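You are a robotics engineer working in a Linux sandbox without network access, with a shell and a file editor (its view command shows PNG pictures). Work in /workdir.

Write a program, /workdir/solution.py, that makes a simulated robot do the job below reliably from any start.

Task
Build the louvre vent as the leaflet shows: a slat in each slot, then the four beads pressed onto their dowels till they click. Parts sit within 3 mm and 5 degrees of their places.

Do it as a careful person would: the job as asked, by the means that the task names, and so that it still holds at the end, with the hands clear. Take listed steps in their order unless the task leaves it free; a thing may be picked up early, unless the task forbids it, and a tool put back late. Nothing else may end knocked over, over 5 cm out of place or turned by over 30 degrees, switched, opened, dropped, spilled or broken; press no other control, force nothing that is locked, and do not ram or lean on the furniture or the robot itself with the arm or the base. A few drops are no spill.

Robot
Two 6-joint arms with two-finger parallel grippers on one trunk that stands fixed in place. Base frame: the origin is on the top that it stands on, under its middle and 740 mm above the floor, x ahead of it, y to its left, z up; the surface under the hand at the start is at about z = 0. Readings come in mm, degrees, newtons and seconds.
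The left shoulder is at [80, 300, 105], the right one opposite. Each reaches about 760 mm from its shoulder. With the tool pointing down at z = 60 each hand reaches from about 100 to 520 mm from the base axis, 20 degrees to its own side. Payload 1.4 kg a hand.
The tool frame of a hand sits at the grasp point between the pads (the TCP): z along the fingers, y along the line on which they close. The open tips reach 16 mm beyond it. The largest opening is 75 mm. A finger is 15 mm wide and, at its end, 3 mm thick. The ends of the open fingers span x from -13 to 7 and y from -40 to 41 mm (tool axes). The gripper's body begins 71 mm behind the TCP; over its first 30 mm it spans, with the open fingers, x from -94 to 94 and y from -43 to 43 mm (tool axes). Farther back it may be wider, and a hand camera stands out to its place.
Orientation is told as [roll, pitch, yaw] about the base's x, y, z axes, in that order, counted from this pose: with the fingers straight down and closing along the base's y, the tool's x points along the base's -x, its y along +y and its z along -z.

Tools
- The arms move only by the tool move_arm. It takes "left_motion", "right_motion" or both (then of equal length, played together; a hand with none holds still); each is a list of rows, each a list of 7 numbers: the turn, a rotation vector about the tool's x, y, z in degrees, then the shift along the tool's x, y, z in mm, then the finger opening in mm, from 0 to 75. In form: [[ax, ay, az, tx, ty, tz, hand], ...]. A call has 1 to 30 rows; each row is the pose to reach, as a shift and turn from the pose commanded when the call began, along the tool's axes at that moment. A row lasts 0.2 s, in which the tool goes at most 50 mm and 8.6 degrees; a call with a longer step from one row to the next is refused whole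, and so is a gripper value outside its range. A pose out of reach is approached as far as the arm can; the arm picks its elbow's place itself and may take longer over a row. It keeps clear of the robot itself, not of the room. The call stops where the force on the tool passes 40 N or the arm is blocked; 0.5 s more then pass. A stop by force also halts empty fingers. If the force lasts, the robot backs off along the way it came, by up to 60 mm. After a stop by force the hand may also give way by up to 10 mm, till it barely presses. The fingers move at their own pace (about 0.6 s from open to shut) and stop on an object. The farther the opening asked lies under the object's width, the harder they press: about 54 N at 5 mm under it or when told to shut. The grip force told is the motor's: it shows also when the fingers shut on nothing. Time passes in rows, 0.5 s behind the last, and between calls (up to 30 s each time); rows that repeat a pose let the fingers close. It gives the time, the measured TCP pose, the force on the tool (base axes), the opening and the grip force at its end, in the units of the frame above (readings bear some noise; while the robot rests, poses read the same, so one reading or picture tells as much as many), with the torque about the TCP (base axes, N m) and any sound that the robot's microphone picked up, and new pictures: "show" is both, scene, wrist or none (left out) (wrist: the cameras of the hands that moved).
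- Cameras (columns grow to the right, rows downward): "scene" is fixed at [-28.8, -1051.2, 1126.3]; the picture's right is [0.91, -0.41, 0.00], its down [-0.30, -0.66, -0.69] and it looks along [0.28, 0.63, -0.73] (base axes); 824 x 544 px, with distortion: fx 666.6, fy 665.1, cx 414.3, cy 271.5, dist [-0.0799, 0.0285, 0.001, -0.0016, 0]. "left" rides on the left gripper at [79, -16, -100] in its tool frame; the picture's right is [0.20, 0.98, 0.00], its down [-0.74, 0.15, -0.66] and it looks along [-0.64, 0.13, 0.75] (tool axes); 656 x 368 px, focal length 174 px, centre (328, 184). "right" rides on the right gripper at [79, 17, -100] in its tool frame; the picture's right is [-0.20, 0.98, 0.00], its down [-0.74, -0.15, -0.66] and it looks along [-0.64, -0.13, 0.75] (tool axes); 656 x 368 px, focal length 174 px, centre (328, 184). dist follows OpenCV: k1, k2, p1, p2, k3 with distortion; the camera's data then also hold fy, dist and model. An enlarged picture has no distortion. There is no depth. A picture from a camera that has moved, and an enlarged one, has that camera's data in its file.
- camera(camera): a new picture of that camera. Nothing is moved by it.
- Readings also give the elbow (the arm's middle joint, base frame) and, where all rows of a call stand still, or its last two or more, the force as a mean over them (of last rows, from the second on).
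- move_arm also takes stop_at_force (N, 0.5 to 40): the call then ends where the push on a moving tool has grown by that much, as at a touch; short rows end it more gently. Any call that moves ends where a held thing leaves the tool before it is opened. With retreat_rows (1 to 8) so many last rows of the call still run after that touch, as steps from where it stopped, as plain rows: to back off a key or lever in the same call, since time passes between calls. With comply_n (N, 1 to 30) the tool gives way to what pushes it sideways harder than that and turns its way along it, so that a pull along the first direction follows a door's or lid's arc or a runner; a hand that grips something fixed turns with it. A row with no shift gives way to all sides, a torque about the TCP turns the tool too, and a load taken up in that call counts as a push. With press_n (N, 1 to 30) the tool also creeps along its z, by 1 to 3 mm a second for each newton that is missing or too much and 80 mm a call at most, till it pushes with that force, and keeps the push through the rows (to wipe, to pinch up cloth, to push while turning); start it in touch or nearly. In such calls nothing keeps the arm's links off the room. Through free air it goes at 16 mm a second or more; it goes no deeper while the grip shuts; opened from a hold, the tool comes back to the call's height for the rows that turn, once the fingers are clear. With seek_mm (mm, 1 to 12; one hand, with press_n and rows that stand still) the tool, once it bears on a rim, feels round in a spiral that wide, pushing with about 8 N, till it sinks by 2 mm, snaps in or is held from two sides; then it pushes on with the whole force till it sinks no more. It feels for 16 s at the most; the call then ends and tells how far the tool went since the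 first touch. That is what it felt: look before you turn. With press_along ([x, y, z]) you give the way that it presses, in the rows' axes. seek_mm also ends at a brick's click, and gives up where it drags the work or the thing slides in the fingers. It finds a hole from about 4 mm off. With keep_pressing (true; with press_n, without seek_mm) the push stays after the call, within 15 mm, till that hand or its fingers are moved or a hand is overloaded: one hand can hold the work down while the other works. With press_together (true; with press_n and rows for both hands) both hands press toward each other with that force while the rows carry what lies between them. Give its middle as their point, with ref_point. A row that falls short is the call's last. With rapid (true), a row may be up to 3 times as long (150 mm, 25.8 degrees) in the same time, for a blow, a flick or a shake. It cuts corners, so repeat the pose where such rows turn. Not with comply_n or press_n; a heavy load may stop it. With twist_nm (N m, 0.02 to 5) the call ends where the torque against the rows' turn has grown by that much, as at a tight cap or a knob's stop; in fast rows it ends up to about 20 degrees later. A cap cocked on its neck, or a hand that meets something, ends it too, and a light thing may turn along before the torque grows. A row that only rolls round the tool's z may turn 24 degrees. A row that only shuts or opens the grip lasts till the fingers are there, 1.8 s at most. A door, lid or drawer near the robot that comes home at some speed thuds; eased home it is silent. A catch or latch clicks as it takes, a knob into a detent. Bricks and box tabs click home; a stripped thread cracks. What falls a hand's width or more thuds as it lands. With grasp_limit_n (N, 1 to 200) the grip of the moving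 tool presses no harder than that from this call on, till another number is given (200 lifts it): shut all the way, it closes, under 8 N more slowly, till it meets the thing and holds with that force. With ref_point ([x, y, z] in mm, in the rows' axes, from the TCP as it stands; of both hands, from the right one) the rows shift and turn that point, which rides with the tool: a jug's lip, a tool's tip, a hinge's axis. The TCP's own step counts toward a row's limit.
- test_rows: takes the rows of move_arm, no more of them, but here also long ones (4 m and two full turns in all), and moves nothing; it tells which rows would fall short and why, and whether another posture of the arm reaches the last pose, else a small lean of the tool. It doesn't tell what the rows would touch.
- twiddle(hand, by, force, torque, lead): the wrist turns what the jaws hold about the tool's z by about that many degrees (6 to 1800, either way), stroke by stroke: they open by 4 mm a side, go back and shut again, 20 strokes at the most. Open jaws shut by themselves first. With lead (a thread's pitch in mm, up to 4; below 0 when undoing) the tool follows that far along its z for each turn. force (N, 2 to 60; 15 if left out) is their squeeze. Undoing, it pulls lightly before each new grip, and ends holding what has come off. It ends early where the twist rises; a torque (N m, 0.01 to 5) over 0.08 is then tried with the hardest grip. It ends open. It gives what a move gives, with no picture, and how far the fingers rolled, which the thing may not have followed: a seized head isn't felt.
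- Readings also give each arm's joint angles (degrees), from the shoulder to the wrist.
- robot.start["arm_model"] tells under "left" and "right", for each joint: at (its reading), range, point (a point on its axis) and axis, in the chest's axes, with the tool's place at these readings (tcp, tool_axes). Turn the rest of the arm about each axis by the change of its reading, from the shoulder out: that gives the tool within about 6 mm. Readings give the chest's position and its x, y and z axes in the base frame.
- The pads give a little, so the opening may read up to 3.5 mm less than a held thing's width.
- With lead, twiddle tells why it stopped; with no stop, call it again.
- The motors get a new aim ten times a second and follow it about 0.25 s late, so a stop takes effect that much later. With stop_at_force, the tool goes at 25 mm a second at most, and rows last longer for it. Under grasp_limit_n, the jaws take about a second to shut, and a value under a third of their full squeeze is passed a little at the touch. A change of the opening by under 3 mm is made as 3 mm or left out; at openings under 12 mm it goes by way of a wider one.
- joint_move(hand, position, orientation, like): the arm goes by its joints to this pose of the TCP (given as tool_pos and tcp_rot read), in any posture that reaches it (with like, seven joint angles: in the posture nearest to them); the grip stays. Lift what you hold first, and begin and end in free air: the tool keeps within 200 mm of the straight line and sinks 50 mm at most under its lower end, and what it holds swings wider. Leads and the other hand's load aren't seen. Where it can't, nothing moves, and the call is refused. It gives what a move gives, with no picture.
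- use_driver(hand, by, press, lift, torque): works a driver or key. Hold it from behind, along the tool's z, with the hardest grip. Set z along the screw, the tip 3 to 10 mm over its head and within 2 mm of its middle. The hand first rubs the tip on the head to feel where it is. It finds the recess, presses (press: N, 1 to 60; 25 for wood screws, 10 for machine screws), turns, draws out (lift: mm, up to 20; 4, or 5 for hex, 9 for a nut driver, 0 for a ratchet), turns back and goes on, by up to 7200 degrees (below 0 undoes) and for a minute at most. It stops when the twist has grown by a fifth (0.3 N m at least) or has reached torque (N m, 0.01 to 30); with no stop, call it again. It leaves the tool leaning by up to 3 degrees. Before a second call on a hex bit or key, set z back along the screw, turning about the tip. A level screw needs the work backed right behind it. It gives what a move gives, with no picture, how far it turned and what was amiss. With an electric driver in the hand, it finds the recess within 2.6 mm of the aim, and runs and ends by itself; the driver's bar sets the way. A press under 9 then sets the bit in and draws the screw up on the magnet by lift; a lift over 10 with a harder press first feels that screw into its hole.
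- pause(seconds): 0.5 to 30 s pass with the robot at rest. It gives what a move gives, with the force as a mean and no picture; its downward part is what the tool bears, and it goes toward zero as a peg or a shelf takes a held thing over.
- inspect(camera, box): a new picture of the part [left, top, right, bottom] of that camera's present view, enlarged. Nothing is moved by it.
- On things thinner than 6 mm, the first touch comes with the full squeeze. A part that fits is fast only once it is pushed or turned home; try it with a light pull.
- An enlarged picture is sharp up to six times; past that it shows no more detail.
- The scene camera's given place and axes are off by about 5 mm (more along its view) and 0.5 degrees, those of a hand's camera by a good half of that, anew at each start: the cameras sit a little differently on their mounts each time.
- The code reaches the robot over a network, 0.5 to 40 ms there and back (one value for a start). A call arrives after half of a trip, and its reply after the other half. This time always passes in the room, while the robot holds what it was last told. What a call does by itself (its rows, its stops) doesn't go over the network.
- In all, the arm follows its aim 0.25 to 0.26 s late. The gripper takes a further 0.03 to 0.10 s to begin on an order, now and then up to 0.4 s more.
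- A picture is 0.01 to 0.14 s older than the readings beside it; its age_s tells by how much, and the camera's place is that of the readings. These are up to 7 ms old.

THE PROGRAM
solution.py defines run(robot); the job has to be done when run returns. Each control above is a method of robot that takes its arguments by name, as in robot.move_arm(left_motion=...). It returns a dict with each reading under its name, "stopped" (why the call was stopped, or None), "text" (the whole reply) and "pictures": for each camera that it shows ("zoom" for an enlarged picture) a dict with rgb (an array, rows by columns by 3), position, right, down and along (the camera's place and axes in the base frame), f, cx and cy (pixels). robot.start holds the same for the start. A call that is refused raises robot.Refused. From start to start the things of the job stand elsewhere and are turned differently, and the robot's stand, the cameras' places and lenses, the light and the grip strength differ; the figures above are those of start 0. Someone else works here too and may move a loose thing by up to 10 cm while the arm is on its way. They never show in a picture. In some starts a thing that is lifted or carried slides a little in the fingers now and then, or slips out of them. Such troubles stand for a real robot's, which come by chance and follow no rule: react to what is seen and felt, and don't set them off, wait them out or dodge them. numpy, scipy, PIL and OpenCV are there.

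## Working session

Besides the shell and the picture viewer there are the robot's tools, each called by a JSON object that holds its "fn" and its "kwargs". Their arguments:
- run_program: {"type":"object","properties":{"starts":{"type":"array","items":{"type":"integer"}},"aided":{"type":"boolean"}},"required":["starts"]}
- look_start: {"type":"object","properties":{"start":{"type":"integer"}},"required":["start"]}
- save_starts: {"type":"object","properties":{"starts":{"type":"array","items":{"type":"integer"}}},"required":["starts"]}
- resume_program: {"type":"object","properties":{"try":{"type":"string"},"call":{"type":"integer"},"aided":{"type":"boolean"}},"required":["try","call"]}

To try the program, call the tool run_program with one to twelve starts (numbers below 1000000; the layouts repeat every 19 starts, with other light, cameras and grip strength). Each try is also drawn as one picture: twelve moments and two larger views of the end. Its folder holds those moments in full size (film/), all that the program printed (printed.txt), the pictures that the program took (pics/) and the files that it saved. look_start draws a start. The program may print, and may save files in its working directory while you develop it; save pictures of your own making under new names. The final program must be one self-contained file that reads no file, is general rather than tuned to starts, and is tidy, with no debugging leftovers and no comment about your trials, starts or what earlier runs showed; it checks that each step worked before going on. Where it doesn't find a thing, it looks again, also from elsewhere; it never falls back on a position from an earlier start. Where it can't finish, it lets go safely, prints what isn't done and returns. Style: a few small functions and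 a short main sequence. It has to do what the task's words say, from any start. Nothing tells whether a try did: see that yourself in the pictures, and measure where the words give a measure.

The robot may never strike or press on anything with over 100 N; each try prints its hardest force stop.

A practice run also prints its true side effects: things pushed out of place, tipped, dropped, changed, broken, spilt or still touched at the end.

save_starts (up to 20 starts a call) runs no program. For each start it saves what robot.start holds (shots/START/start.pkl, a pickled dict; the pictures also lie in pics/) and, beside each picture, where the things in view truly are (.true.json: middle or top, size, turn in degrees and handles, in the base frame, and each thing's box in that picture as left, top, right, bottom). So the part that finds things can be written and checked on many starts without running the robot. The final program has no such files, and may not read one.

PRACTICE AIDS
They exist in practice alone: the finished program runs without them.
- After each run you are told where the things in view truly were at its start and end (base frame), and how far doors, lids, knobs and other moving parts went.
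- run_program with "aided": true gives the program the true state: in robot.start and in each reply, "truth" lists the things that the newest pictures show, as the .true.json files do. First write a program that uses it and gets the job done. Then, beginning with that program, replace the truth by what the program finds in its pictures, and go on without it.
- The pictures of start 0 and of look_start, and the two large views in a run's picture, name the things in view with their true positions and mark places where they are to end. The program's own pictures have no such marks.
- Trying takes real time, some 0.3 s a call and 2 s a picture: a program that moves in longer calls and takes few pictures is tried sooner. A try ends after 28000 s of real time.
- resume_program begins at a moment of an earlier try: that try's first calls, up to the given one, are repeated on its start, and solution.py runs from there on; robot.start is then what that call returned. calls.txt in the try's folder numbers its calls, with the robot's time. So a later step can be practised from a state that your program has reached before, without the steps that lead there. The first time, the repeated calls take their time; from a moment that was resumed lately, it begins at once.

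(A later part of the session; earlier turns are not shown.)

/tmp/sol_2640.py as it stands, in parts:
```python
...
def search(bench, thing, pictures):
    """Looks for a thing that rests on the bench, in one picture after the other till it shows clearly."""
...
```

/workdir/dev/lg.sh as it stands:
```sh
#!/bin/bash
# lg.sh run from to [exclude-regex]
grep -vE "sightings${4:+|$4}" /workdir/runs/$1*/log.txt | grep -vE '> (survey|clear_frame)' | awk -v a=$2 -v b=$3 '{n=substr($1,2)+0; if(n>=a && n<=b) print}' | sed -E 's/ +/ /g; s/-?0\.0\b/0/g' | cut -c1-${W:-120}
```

```bash
cd /workdir/dev; cat > slips.py <<'EOF'
import sys,re,glob,collections
for d in sorted(glob.glob(f'/workdir/runs/{sys.argv[1]}*')):
    P=collections.OrderedDict(); ctx=''; last=None
    for l in open(d+'/log.txt'):
        m=re.search(r'> (\w+)',l)
        if m: ctx=m[1]
        m=re.match(r'c(\d+) +L(\d+) p(\d+) see_load ([a-z ]+) (\S+) (.*)',l)
        if m: P.setdefault(m[3],[]).append((m[1],m[2],ctx,m[4],float(m[5]),[float(v) for v in m[6].split()]))
    for p,f in P.items():
        s=[e[4] for e in f]; k=max(range(len(s)),key=lambda i:s[i]-(0,.1,.15)[i]*(1.7 if f[0][2]=='slot_in' else 1))
        if k or s[0]<float(sys.argv[2]): print(d[-7:],'c'+f[0][0],'L'+f[k][1],f[0][2],f[0][3],s,k,[f[k][5][i] for i in (0,2,4)])
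EOF
python3 slips.py 020 .6 | head -50
```

```text
_start1 c157 L232 offer slat [0.61, 0.8, 0.82] 1 [1.4, -0.0, -5.5]
_start1 c174 L239 slot_in slat [0.64, 0.83] 1 [-1.0, 0.0, 4.7]
_start1 c201 L251 offer slat [0.6, 0.59, 0.85] 2 [-0.1, -4.2, -1.3]
_start1 c239 L267 offer slat [0.65, 0.71, 0.83] 2 [-1.4, -2.8, -0.0]
_start1 c441 L337 take slat [0.75, 0.88] 1 [-0.8, -0.0, 2.0]
_start1 c500 L357 take long bead [0.57, 0.63, 0.92] 2 [-1.3, -11.7, 4.8]
_start1 c582 L405 take short bead [0.32, 0.48, 0.93] 2 [-0.1, -10.0, -10.1]
start10 c209 L165 offer slat [0.61, 0.61, 0.8] 2 [2.9, -2.7, 0.4]
start10 c321 L204 hand_over slat [0.69, 0.7, 0.87] 2 [2.1, 1.2, -0.8]
start10 c435 L245 hand_over slat [0.7, 0.8, 0.87] 2 [1.3, -0.6, -0.2]
start10 c565 L306 take short bead [0.38, 0.5, 0.93] 2 [-4.1, -5.3, 0.9]
start10 c620 L338 peg_on short bead [0.34, 0.87] 1 [-0.1, 0.6, 4.8]
_start3 c107 L477 offer slat [0.63, 0.63, 0.79] 2 [0.0, -3.3, -0.2]
_start3 c224 L599 offer slat [0.54, 0.76, 0.85] 2 [-0.5, -5.4, -3.5]
_start3 c274 L627 offer slat [0.74, 0.87] 1 [2.0, -0.2, -4.6]
_start5 c66 L128 hand_over slat [0.47, 0.6, 0.65] 1 [1.3, -0.1, 5.3]
_start5 c100 L139 hand_over slat [0.56, 0.64, 0.82] 2 [1.6, -1.2, -1.3]
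_start5 c235 L182 hand_over slat [0.53, 0.56, 0.81] 2 [2.5, 0.4, -1.3]
_start5 c306 L209 hand_over slat [0.65, 0.78, 0.85] 2 [1.4, 5.3, -0.2]
_start5 c325 L217 hand_over slat [0.56, 0.67, 0.81] 2 [-1.5, -6.3, -1.2]
_start5 c343 L226 hand_over slat [0.68, 0.66, 0.85] 2 [1.5, -1.8, 1.4]
_start7 c549 L283 peg_on short bead [0.45, 0.89] 1 [-0.2, 0.1, 4.5]
_start8 c61 L115 offer slat [0.55, 0.59, 0.81] 2 [0.2, -3.5, -1.1]
_start8 c78 L121 slot_in slat [0.51, 0.78, 0.85] 1 [-1.2, -0.0, 4.6]
_start8 c95 L131 offer slat [0.67, 0.69, 0.84] 2 [0.0, -4.2, -1.2]
_start8 c112 L137 slot_in slat [0.6, 0.82] 1 [-1.3, 0.1, 4.5]
_start8 c163 L161 offer slat [0.43, 0.77, 0.85] 2 [-1.4, -3.7, -1.2]
_start8 c180 L167 slot_in slat [0.5, 0.79, 0.86] 1 [-1.2, 0.2, 4.4]
_start8 c307 L210 take slat [0.77, 0.88] 1 [-0.7, -0.1, 1.1]
_start8 c324 L216 hand_over slat [0.71, 0.83, 0.89] 2 [1.5, -0.1, -1.2]
_start8 c417 L252 take slat [0.7, 0.82, 0.85] 1 [-0.7, -0.1, 2.3]
```

```bash
cd /workdir/dev; K=2.5 C="(240,15,400,215)" python3 show.py 020_start8 113 115 119 121; cp ../v/a.png /tmp/1.png;  K=2.5 C="(240,15,400,215)" python3 show.py 020_start1 231 232 249 251; python3 -c "
import cv2,numpy as np
cv2.imwrite('/workdir/v/a.png',np.vstack([cv2.imread(f) for f in ('/tmp/1.png','/workdir/v/a.png')]))"; ./lg.sh 020_start10 553 566 | tail -9;  ./lg.sh 020_start1 570 583 | tail -8
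```

```text
c555 L303 p155 see short bead 0.95 1.1 -0.1 2.4 0 -0.4 -0.1
c565 L304 p156 see_load short bead 0.38 -1.6 0.1 -0.4 0.1 -0.3 0
c565 L305 p156 see_load short bead 0.50 -0.5 0 0 0.1 -7.1 0.2
c565 L306 p156 see_load short bead 0.93 -4.1 -0.1 -5.3 -0.1 0.9 0
c565 > offer right seat short bead@[318, -230, 46] t864
```

View /workdir/v/a.png

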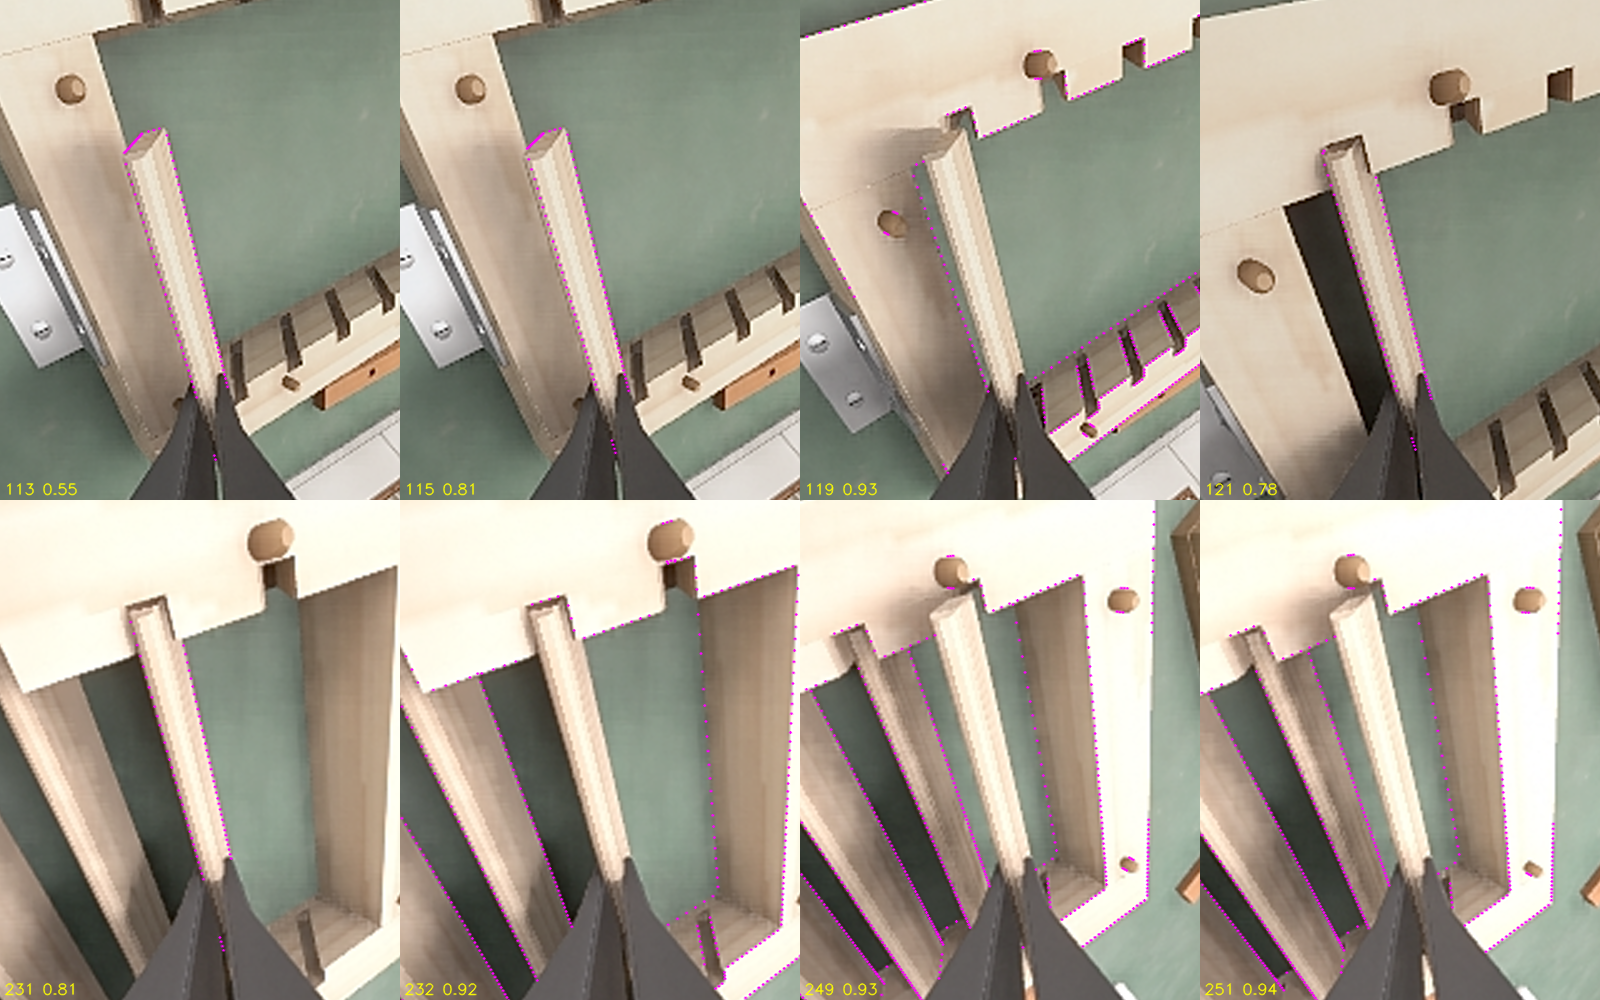

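```bash
cd /workdir/dev; sed -i 's#{run}\*/#{run}/#g' show.py; sed -i 's#\$1\*/log#$1/log#' lg.sh; ./lg.sh 020_start1 570 583 | tail -9; ./lg.sh 020_start1 486 501 | tail -9;  ./lg.sh 020_start10 548 556 | tail -5; K=1 C="(130,0,530,300)" python3 show.py 020_start1 402 405 354 357;  cp ../v/a.png /tmp/1.png; K=1 C="(130,0,530,300)" python3 show.py 020_start10 302 303 304 306; python3 -c "
import cv2,numpy as np
cv2.imwrite('/workdir/v/a.png',np.vstack([cv2.imread(f) for f in ('/tmp/1.png','/workdir/v/a.png')]))"
```

```text
c572 L401 p156 see short bead 0.92 -0.3 -1.7 1.0 0.1 -0.1 -0.1
c572 = plan_pick right short bead@[322, -590, 6] short bead@[322, -590, 6] [19, 0, 9, 0, -170, 0]
c575 L402 p157 see short bead 0.94 0 0.3 0 0 0.1 0.1
c582 L403 p158 see_load short bead 0.32 -0.2 0.4 -0.2 -0.1 -0.1 -0.4
c582 L404 p158 see_load short bead 0.48 1.0 0 -5.0 0 -15.4 0.1
c582 L405 p158 see_load short bead 0.93 -0.1 -0.1 -10 -0.1 -10.1 -0.1
c582 > offer right seat short bead@[237, -320, 46] t966
c488 > take seat long bead@[313, -143, 46] t795
c488 = plan_pick right long bead@[422, -190, 6] long bead@[422, -190, 6] [-45, 0, 21, 0, -170, 0]
c491 L353 p132 see long bead 0.95 -3.3 2.0 0.3 0 0.1 0.3
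c491 = plan_pick right long bead@[420, -193, 6] long bead@[420, -193, 6] [-45, 0, 21, 0, -170, 0]
c494 L354 p133 see long bead 0.95 -0.5 -1.0 -0.1 0 0 0
c500 L355 p134 see_load long bead 0.57 -0.5 0.1 0 0 -0.2 0.1
c500 L356 p134 see_load long bead 0.63 0 0.1 1.2 0.1 -1.6 0.2
c500 L357 p134 see_load long bead 0.92 -1.3 0.1 -11.7 0.1 4.8 0.3
c500 > offer right seat long bead@[313, -143, 46] t809
c550 > take seat short bead@[318, -230, 46] t844
c550 = plan_pick right short bead@[557, -345, 6] short bead@[557, -345, 6] [-1, 0, 14, 0, -160, 0]
c552 L302 p154 see short bead 0.95 2.8 -1.2 0.6 0 -0.1 -0.2
c552 = plan_pick right short bead@[559, -346, 6] short bead@[559, -346, 6] [-1, 0, 14, 0, -160, 0]
c555 L303 p155 see short bead 0.95 1.1 -0.1 2.4 0 -0.4 -0.1
```

View /workdir/v/a.png

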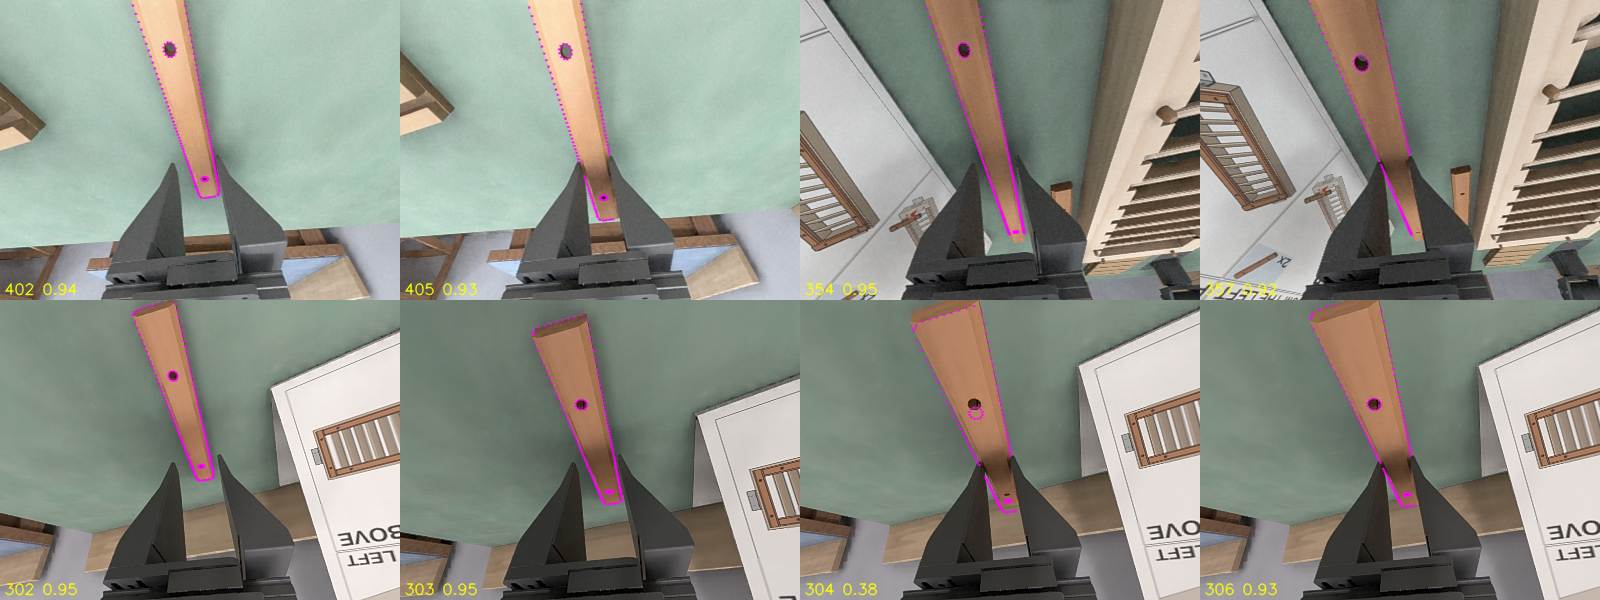

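```bash
cd /workdir/dev; wc -l p/*.py; cat p/a_geo.py p/b_shapes.py p/c_vision.py
```

```text
  100 p/a_geo.py
  146 p/b_shapes.py
  143 p/c_vision.py
   39 p/d_kin.py
  185 p/e_arm.py
  204 p/f_plan.py
  140 p/g_bench.py
  176 p/h_skills.py
   82 p/i_main.py
 1215 total
"""Builds the louvre vent: nine slats into the frame's slots, then four beads onto their dowels.

Lengths are mm and angles degrees. A pose is a 4x4 matrix; a twist is a shift and a rotation vector.
Things are found and followed by fitting models of their edges to the pictures.
"""
import collections
import contextlib
import copy
import functools
import itertools

import cv2
import numpy as np
from scipy.spatial import ConvexHull
from scipy.spatial.transform import Rotation

EX, EY, EZ = np.eye(3)
inv, norm = np.linalg.inv, np.linalg.norm


class Trouble(Exception):
    """A step that did not work out."""


class Lost(Trouble):
    """A thing is no longer where it was thought to be."""

    def __init__(self, thing, how):
        super().__init__(f"the {thing.shape.name} {how}")
        self.thing = thing


# ---------------------------------------------------------------- geometry

def pose(at=(0, 0, 0), turn=(0, 0, 0)):
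    at, w = np.broadcast_arrays(np.asarray(at, float), np.radians(turn))
    angle, K = norm(w, axis=-1)[..., None, None] / np.pi, np.cross(np.eye(3), w[..., None, :])
    M = np.zeros(at.shape[:-1] + (4, 4))
    M[..., :3, :3] = np.eye(3) + np.sinc(angle) * K + np.sinc(angle / 2) ** 2 / 2 * K @ K
    M[..., :3, 3], M[..., 3, 3] = at, 1
    return M


def about(axis, angle):
    return pose(turn=np.multiply.outer(angle, axis))


def along(axis, distance):
    return pose(np.multiply.outer(distance, axis))


def twist(M):
    turn = Rotation.from_matrix(M[..., :3, :3].reshape(-1, 3, 3)).as_rotvec(degrees=True)
    return np.concatenate([M[..., :3, 3], turn.reshape(M.shape[:-2] + (3,))], -1)


def untwist(x):
    return pose(x[..., :3], x[..., 3:])


def carried(M):
    """The matrix that takes a small twist from the axes M into those that M is given in."""
    R = M[:3, :3]
    return np.block([[R, np.radians(np.cross(M[:3, 3], R.T).T)], [0 * R, R]])


def spread(*sigmas):
    return np.diag(np.square(sigmas, dtype=float))


def turned(M, X):
    return np.asarray(X, float) @ np.swapaxes(M[..., :3, :3], -1, -2)


def apply(M, X):
    return turned(M, X) + (M[..., None, :3, 3] if np.ndim(X) > 1 else M[..., :3, 3])


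def unit(v):
    return v / (norm(v, axis=-1, keepdims=True) + 1e-12)


def grid(*axes):
    return np.array(list(itertools.product(*axes)), float)


def solid(points):
    """A convex body as the planes that bound it."""
    return np.unique(ConvexHull(points).equations.round(5), axis=0)


def placed(M, solids):
    back = inv(M)
    return [planes @ back for planes in solids]


def clearance(points, solids):
    """How far each set of points stays from the solids."""
    return np.min([(points @ s[:, :3].T + s[:, 3]).max(-1).min(-1) for s in solids], axis=0)


# ---------------------------------------------------------------- the parts

# How an edge shows: the weights of brightness and redness inside against outside, and whether the sign is known.
BRIGHTER, DARKER, REDDER, ORANGE, TOP, ANY = (1, 0, 1), (-1, 0, 1), (0, 2.5, 1), (0, .45, 1), (1, 1, 1), (1, 1.5, 0)
EDGE = np.dtype([(k, float, 3) for k in ("at", "way", "out", "face", "back", "cue")] + [("length", float), ("weight", float)])
SIDES = (-1, 1)
# A shape's pose as it rests on the bench, the level bars that it then shows (middle x, y, half length, half width),
# and how closely these tell its place.
Pattern = collections.namedtuple("Pattern", "rest level cue bars slack", defaults=[3])


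class Shape:
    """Points on a thing's visible edges, the convex bodies that it fills, and the patterns that it makes from above."""

    def __init__(self, name, *patterns, sure=.85):
        self.name, self.patterns, self.edges, self.solids = name, patterns, np.zeros(0, EDGE), []
        self.sure = sure  # the share of its edges that has to fit to rule out a look-alike

    def edge(self, a, b, out, face, cue, back=None, step=3, weight=1):
        """An edge of a face; with the face behind it given, it counts only where it is an outline."""
        a, b = np.array([a, b], float)
        length = norm(b - a)
        new = np.zeros(int(np.ceil(length / step)), EDGE)
        new["at"] = (a + b) / 2 + np.outer((np.arange(len(new)) + .5) / len(new) - .5, b - a) * max(.6, 1 - 1.6 / length)
        new["way"], new["out"], new["face"], new["cue"] = (b - a) / length, out, face, cue
        new["back"], new["length"], new["weight"] = -np.array(face) if back is None else back, length / len(new), weight
        self.edges = np.concatenate([self.edges, new])

    def hull(self, points, cue, step=3):
        """A convex body, seen by its outline. Short edges count more, as they alone tell where a bar ends."""
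        hull = ConvexHull(points)
        for i, k in np.ndindex(hull.neighbors.shape):
            face, back = hull.equations[[i, hull.neighbors[i, k]], :3]
            if i < hull.neighbors[i, k] and face @ back < .999:
                a, b = np.delete(points[hull.simplices[i]], k, 0)
                self.edge(a, b, face + back, face, cue, back, step, 1 if norm(a - b) > 50 else 2.5)
        self.solids.append(solid(points))
        return self

    def plus(self, other, M):
        """This shape with another one built in at M."""
        both, new = copy.copy(self), other.edges.copy()
        new["at"] = apply(M, new["at"])
        for name in ("way", "out", "face", "back"):
            new[name] = turned(M, new[name])
        both.edges, both.solids = np.concatenate([self.edges, new]), self.solids + placed(M, other.solids)
        return both


SLANT, FRAME_TOP, SLOT_YS = 35, 40, -147.6 + 34 * np.arange(9)
DOWELS = [(x * 76.5, y * 120) for x in SIDES for y in SIDES] + [(x * 55, y * 177) for x in SIDES for y in SIDES]


def frame_shape():
    z, run = FRAME_TOP, np.tan(np.radians(SLANT))
    shape = Shape("frame", Pattern(pose(), z, TOP, [(0, 0, 95, 195), (0, 0, -65, 165)]), sure=.6)
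    for s in SIDES:
        shape.edge((s * 95, -195, z), (s * 95, 195, z), s * EX, EZ, TOP)
        shape.edge((s * 95, -195, 0), (s * 95, 195, 0), -EZ, s * EX, REDDER, step=6)
        shape.edge((s * 65, -165, 0), (s * 65, 165, 0), -EZ, -s * EX, REDDER, step=6)
        shape.edge((-65, s * 165, z), (65, s * 165, z), -s * EY, EZ, TOP)
        shape.edge((-65, s * 165, 0), (65, s * 165, 0), -EZ, -s * EY, REDDER, step=6)
        for a, b in zip(np.r_[-165, SLOT_YS + 5.4], np.r_[SLOT_YS - 7, 165]):
            shape.edge((s * 65, a, z), (s * 65, b, z), -s * EX, EZ, TOP)
        for y in SLOT_YS:
            shape.edge((s * 73, y - 4, z), (s * 73, y + 5.4, z), -s * EX, EZ, BRIGHTER)
            shape.edge((s * 65, y + 5.4, z), (s * 73, y + 5.4, z), -EY, EZ, BRIGHTER)
            for k in SIDES:
                shape.edge(*[(s * 65, y + k * 4.14 + d * run, z - d) for d in (6, 31)], -k * EY, -s * EX, BRIGHTER, step=4)
        for k in SIDES:
            shape.edge((k * 95, s * 195, z), (k * 38, s * 195, z), s * EY, EZ, TOP)
            shape.edge((k * 95, s * 195, 0), (k * 45, s * 195, 0), -EZ, s * EY, REDDER, step=6)
        shape.solids += [solid(grid((s * 65, s * 95), (-195, 195), (0, z))), solid(grid((-95, 95), (s * 165, s * 195), (0, z)))]
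    for x, y in DOWELS:
        shape.solids.append(solid(grid((x - 2.5, x + 2.5), (y - 2.5, y + 2.5), (z, z + 10))))
        for angle in range(0, 360, 20):
            back, out, face = turned(about(EZ, [angle - 10, angle, angle + 10]), EX)
            shape.edge((x, y, z + 1) + 3.05 * out, (x, y, z + 6.5) + 3.05 * out, out, face, DARKER, back, step=2)
    return shape


def slat_shape():
    corner = np.array([(72.5, 3, 15), (70.75, 2.43, 16.75), (69.6, .93, 17.9)])
    shape = Shape("slat", Pattern(pose((0, 0, 3), (90, 0, 0)), 4, TOP, [(0, 0, 72, 18)]))
    shape.hull((grid(SIDES, SIDES, SIDES)[:, None] * corner).reshape(-1, 3), ANY, step=2)
    shape.half, shape.offsets, shape.alike = np.array([72.5, 3, 18]), (0, 15, 30, 45), pose(turn=np.eye(4, 3, -1) * 180)
    return shape


def bead_shape(name, half, hole, offsets):
    ends = (-half, half)
    shape = Shape(name, Pattern(pose((0, 0, 6)), 7, ORANGE, [(0, 0, half, 12)]))
    shape.hull(np.r_[grid(ends, (-12, 12), (-6, 2.4)), grid(ends, (-8.5, 8.5), [6])], ORANGE)
    for s, angle in grid(SIDES, range(0, 360, 30)):
        out, way = turned(about(EZ, angle), [EX, EY])
        rim = (s * hole, 0, 6) + 3.3 * out
        shape.edge(rim - .8 * way, rim + .8 * way, -out, EZ, BRIGHTER, weight=2.5)
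    shape.half, shape.hole, shape.offsets, shape.alike = np.array([half, 12, 6]), hole, offsets, about(EZ, [0, 180])
    return shape


@functools.cache
def holder_shape(half, places):
    """A holder's block, with slats standing at these places along it."""
    patterns = Pattern(pose(), 46, TOP, [(0, y, 72, 3) for y in places]), Pattern(pose(), 14, REDDER, [(0, 0, 50, half)])
    shape = Shape("holder", *(pattern for pattern in patterns if pattern.bars))
    shape.hull(grid((-50, 50), (-half, half), (0, 22)), REDDER)
    for y in places:
        shape = shape.plus(SLAT, pose((0, y, 28)))
    return shape


def leaflet_shape():
    shape = Shape("leaflet", Pattern(pose(), 0, BRIGHTER, [(40, 0, 40, 210)], 40), sure=.68)
    corners = np.array([(0, -210, 1), (0, 210, 1), (153, 210, 265), (153, -210, 265)], float)
    face = unit(np.cross(corners[2] - corners[1], EY))
    for a, b in zip(corners, np.roll(corners, -1, 0)):
        shape.edge(a, b, (a + b) / 2 - corners.mean(0), face, BRIGHTER, step=6)
    shape.solids.append(solid(np.r_[corners, corners * (1.25, 1, 0)]))
    return shape


@functools.cache
def hand_shape(opening):
    """The fingers' outlines and the gripper's bodies, in the tool's axes."""
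    shape, slope = Shape("hand"), unit(EZ - EX)
    for s in SIDES:
        def at(*points):
            return (np.array(points) + opening / 2 * EY) * (1, s, 1)
        shape.edge(*at((7, 3.35, 13), (7, 6.4, -4)), s * EY, EX, DARKER, step=2)
        shape.edge(*at((7, 8.05, -12), (7.15, 21.4, -44)), s * EY, EX, DARKER)
        shape.edge(*at((7, -.65, 13), (7.15, 2.8, -44)), EX - s * EY, EX, DARKER, -s * EY)
        shape.edge(*at((-6.3, -.4, 13), (-37.1, 1.4, -20)), -EX - s * EY, -s * EY, DARKER, slope)
        shape.edge(*at((7, .4, 16), (7, 2.2, 16)), EZ, EX, DARKER, step=.6)
        for part in (FINGER[:2], FINGER[1:]):
            shape.solids.append(solid(at(*np.concatenate([grid((back, 7), (0, out), [z]) for z, back, out in part]))))
    shape.solids.append(solid(grid((-94, 12), np.multiply(SIDES, max(48, opening / 2 + 28)), (-56, -200))))
    return shape


FINGER = (16, -5, 2.8), (-8, -28, 7), (-56, -80, 26)  # sections: z, the back edge's x, the thickness
FRAME, SLAT, LEAFLET = frame_shape(), slat_shape(), leaflet_shape()
LONG_BEAD = bead_shape("long bead", 164.5, 120, (45, 65, 85, 105, 130))
SHORT_BEAD = bead_shape("short bead", 88.5, 55, (0, -20, 20, 40, 65))


# ---------------------------------------------------------------- fitting shapes to pictures

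RANDOM = np.random.default_rng(0)


class View:
    """An undistorted picture, or an enlarged part of one, as brightness and redness."""

    def __init__(self, picture):
        self.rgb = picture["rgb"].astype("f4")
        self.tone = np.dstack([self.rgb.mean(2), self.rgb[..., 0] - self.rgb[..., 1]])
        self.f, self.centre, self.size = picture["f"], np.array([picture["cx"], picture["cy"]]), np.array(self.rgb.shape[1::-1])
        self.camera = pose(picture["position"])
        self.camera[:3, :3] = Rotation.from_matrix(np.transpose([picture[k] for k in ("right", "down", "along")])).as_matrix()

    def project(self, Y):
        return Y[..., :2] / np.maximum(Y[..., 2:], 1) * self.f + self.centre

    def shows(self, Y):
        return (Y[..., 2] > 20) & (abs(self.project(Y) - self.size / 2) < self.size / 2 - 3).all(-1)


def sample(image, pixels):
    return cv2.remap(image, (pixels - .5).astype("f4"), None, cv2.INTER_LINEAR, borderMode=cv2.BORDER_REPLICATE)


def hidden(Y, solids):
    """Which points, in the camera's axes, lie behind one of the solids."""
    found = np.zeros(len(Y), bool)
    for planes in solids:
        rate = Y @ planes[:, :3].T + 1e-9
        meet = -(planes[:, 3] + .3) / rate
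        found |= np.where(rate < 0, meet, 0).max(1) < np.where(rate > 0, meet, 1).min(1).clip(max=1)
    return found


def visible(view, shape, M, hiders):
    """The edge points that should show: the points, their pixels, outward directions, cues and weights."""
    edges = shape.edges
    Y = apply(M, edges["at"])
    ray = unit(Y) @ M[:3, :3]
    plain = (edges["face"] == -edges["back"]).all(1)
    seen = ((edges["face"] * ray).sum(1) * (edges["back"] * ray).sum(1) < -.03 * plain) & view.shows(Y)
    seen[seen] = ~hidden(Y[seen], placed(M, shape.solids) + hiders)
    edges, Y = edges[seen], Y[seen]
    pixels = view.project(Y)
    way, out = (view.project(Y + .1 * turned(M, edges[k])) - pixels for k in ("way", "out"))
    normal = unit(way[:, ::-1] * (-1, 1))
    normal *= np.sign((out * normal).sum(1))[:, None]
    return edges["at"], pixels, normal, edges["cue"], edges["weight"] * (norm(way, axis=1) * edges["length"] * 2.5).clip(max=1.5)


def contrast(step, cue):
    return np.where(cue[..., 2] > 0, (step * cue[..., :2]).sum(-1), norm(step * cue[..., :2], axis=-1))


def nearest_edges(view, pixels, normal, cue, reach):
    """How far along its normal each point's edge lies in the picture, and whether there is one."""
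    offsets = np.arange(-reach - 1.5, reach + 1.6, .5)
    lines = pixels[:, None] + normal[:, None] * offsets[:, None]
    tone = sum(sample(view.tone, lines + (normal[:, ::-1] * (-k, k))[:, None]) for k in (-1, 0, 1)) / 3
    steps = contrast(tone[:, :-4] - tone[:, 4:], cue[:, None])
    a, b, c, offsets = steps[:, :-2], steps[:, 1:-1], steps[:, 2:], offsets[3:-3]
    power = np.where((b >= a) & (b > c), np.minimum(b / (tone[:, 3:-3, 0] + 20), .35), 0)
    best = np.arange(len(pixels)), (power * np.exp(-.5 * (offsets / reach) ** 2)).argmax(1)
    return offsets[best[1]] + .25 * (a - c)[best] / np.minimum((a - 2 * b + c)[best], -1e-6), power[best] > .05


def refine(view, shape, M, doubt, hiders, x):
    """Moves the shape at M by a twist onto the edges. Gives the share that fits, the twist and its doubt."""
    prior = inv(doubt)
    for reach in (4, 3, 2, 1.5):
        X, pixels, normal, cue, weight = visible(view, shape, M @ untwist(x), hiders)
        if not len(X):
            return 0, x, doubt
        offset, there = nearest_edges(view, pixels, normal, cue, reach)
        found = pixels + normal * offset[:, None]
        for k in range(4):
            Y = apply(M @ untwist(x), X)
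            miss = ((view.project(Y) - found) * normal).sum(1)
            slope = view.f * np.c_[normal, -(normal * Y[:, :2]).sum(1) / Y[:, 2]] / Y[:, 2:] @ M[:3, :3]
            J = np.c_[slope, np.radians(np.cross(turned(untwist(x), X), slope))]
            trust = weight * there / (1 + (miss * (2 + k) / reach) ** 2) ** 2 / max(1, reach / 2) ** 2
            left = inv(J.T @ (J * trust[:, None]) + prior)
            x = x - left @ (J.T @ (trust * miss) + prior @ x)
    return (weight * there * (abs(miss) < .8)).sum() / (weight.sum() + 8), x, left


def guesses(view, shape, M, doubt, hiders):
    """Some twists within the doubt that lay the shape's edges roughly on the picture's."""
    X, pixels, normal, cue, weight = visible(view, shape, M, hiders)
    if weight.sum() < 5:
        return []
    chosen = RANDOM.choice(len(X), 120, p=weight / weight.sum())
    X, pixels, normal, cue = X[chosen], pixels[chosen], normal[chosen], cue[chosen]
    root, prior = np.linalg.cholesky(doubt).T, inv(doubt)
    tries = RANDOM.normal(size=(3000, 6)) @ root * 1.3
    width = np.quantile(abs(((view.project(apply(M @ untwist(tries[:100]), X)) - pixels) * normal).sum(-1)).mean(0), .9)
    if width < 1.5:
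        return []
    for shrink in (.3, .15, .08):
        blur = np.clip(width * shrink * 1.3, 1.2, 6)
        soft = cv2.GaussianBlur(view.tone, (0, 0), blur)
        at = view.project(apply(M @ untwist(tries), X))
        inner, outer = sample(soft, at - normal * blur), sample(soft, at + normal * blur)
        score = (contrast(inner - outer, cue) / (inner[..., 0] + outer[..., 0] + 40)).clip(-.03, .15).mean(1)
        best = tries[np.argsort((tries @ prior * tries).sum(1) * 3e-4 - score)[:30]]
        tries = np.r_[best, np.tile(best, (40, 1)) + RANDOM.normal(size=(1200, 6)) @ root * shrink]
    return list(best[[0, 1, 3, 9, 20]])


def locate(view, shape, M, doubt, hiders):
    """The best fit of a shape that is thought to lie at M from the camera."""
    fits = [refine(view, shape, M, doubt, hiders, x) for x in [np.zeros(6)] + guesses(view, shape, M, doubt, hiders)]
    return max(fits, key=lambda fit: fit[0] - .003 * fit[1] @ inv(doubt) @ fit[1])


BENCH_XS, BENCH_YS, CELL = np.arange(20, 720, 3), np.arange(-780, 780, 3), 3


def spots(view, camera, pattern, yaws):
    """Where on the bench a pattern shows best."""
    Y = apply(inv(camera), np.stack(np.broadcast_arrays(BENCH_XS, BENCH_YS[:, None], pattern.level), -1))
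    tone = cv2.GaussianBlur(sample(cv2.GaussianBlur(view.tone, (0, 0), .7), view.project(Y)), (0, 0), .8)
    slopes = np.array(np.gradient(tone @ np.array(pattern.cue[:2]))[::-1]) / (tone[..., 0] + 20) * view.shows(Y)
    slopes = (slopes / (norm(slopes, axis=0) + .04)).astype("f4")
    corners = [[(x + a * abs(dx), y + b * abs(dy), 0) for a, b in ((-1, -1), (1, -1), (1, 1), (-1, 1))[::int(np.sign(dx))]]
               for x, y, dx, dy in pattern.bars]
    sides = [(np.array(bar[i - 1]), np.array(bar[i])) for bar in corners for i in range(4)]
    points = np.concatenate([np.linspace(a, b, int(norm(b - a)) + 1) for a, b in sides])
    inward = np.concatenate([[np.cross(EZ, unit(b - a)) * (1 if norm(b - a) > 50 else 2.5)] * (int(norm(b - a)) + 1) for a, b in sides])
    half, scores = int(norm(points, axis=1).max() / CELL) + 1, []
    for turn in about(EZ, yaws):
        column, row = np.rint(turned(turn, points)[:, :2].T / CELL).astype(int) + half
        kernels = np.zeros((2 * half + 1, 2 * half + 1, 3), "f4")
        np.add.at(kernels, (row, column), turned(turn, inward) / len(points))
        scores.append(sum(cv2.filter2D(slopes[k], -1, kernels[..., k], borderType=cv2.BORDER_CONSTANT) for k in (0, 1)))
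    best, yaw = np.max(scores, 0), yaws[np.argmax(scores, 0)]
    peaks = np.argwhere(best == cv2.dilate(best, np.ones((11, 11))))
    peaks = peaks[np.argsort(-best[tuple(peaks.T)])[:30]]
    return [pose((BENCH_XS[j], BENCH_YS[i], 0), (0, 0, yaw[i, j])) for i, j in peaks if best[i, j] > .12]
```

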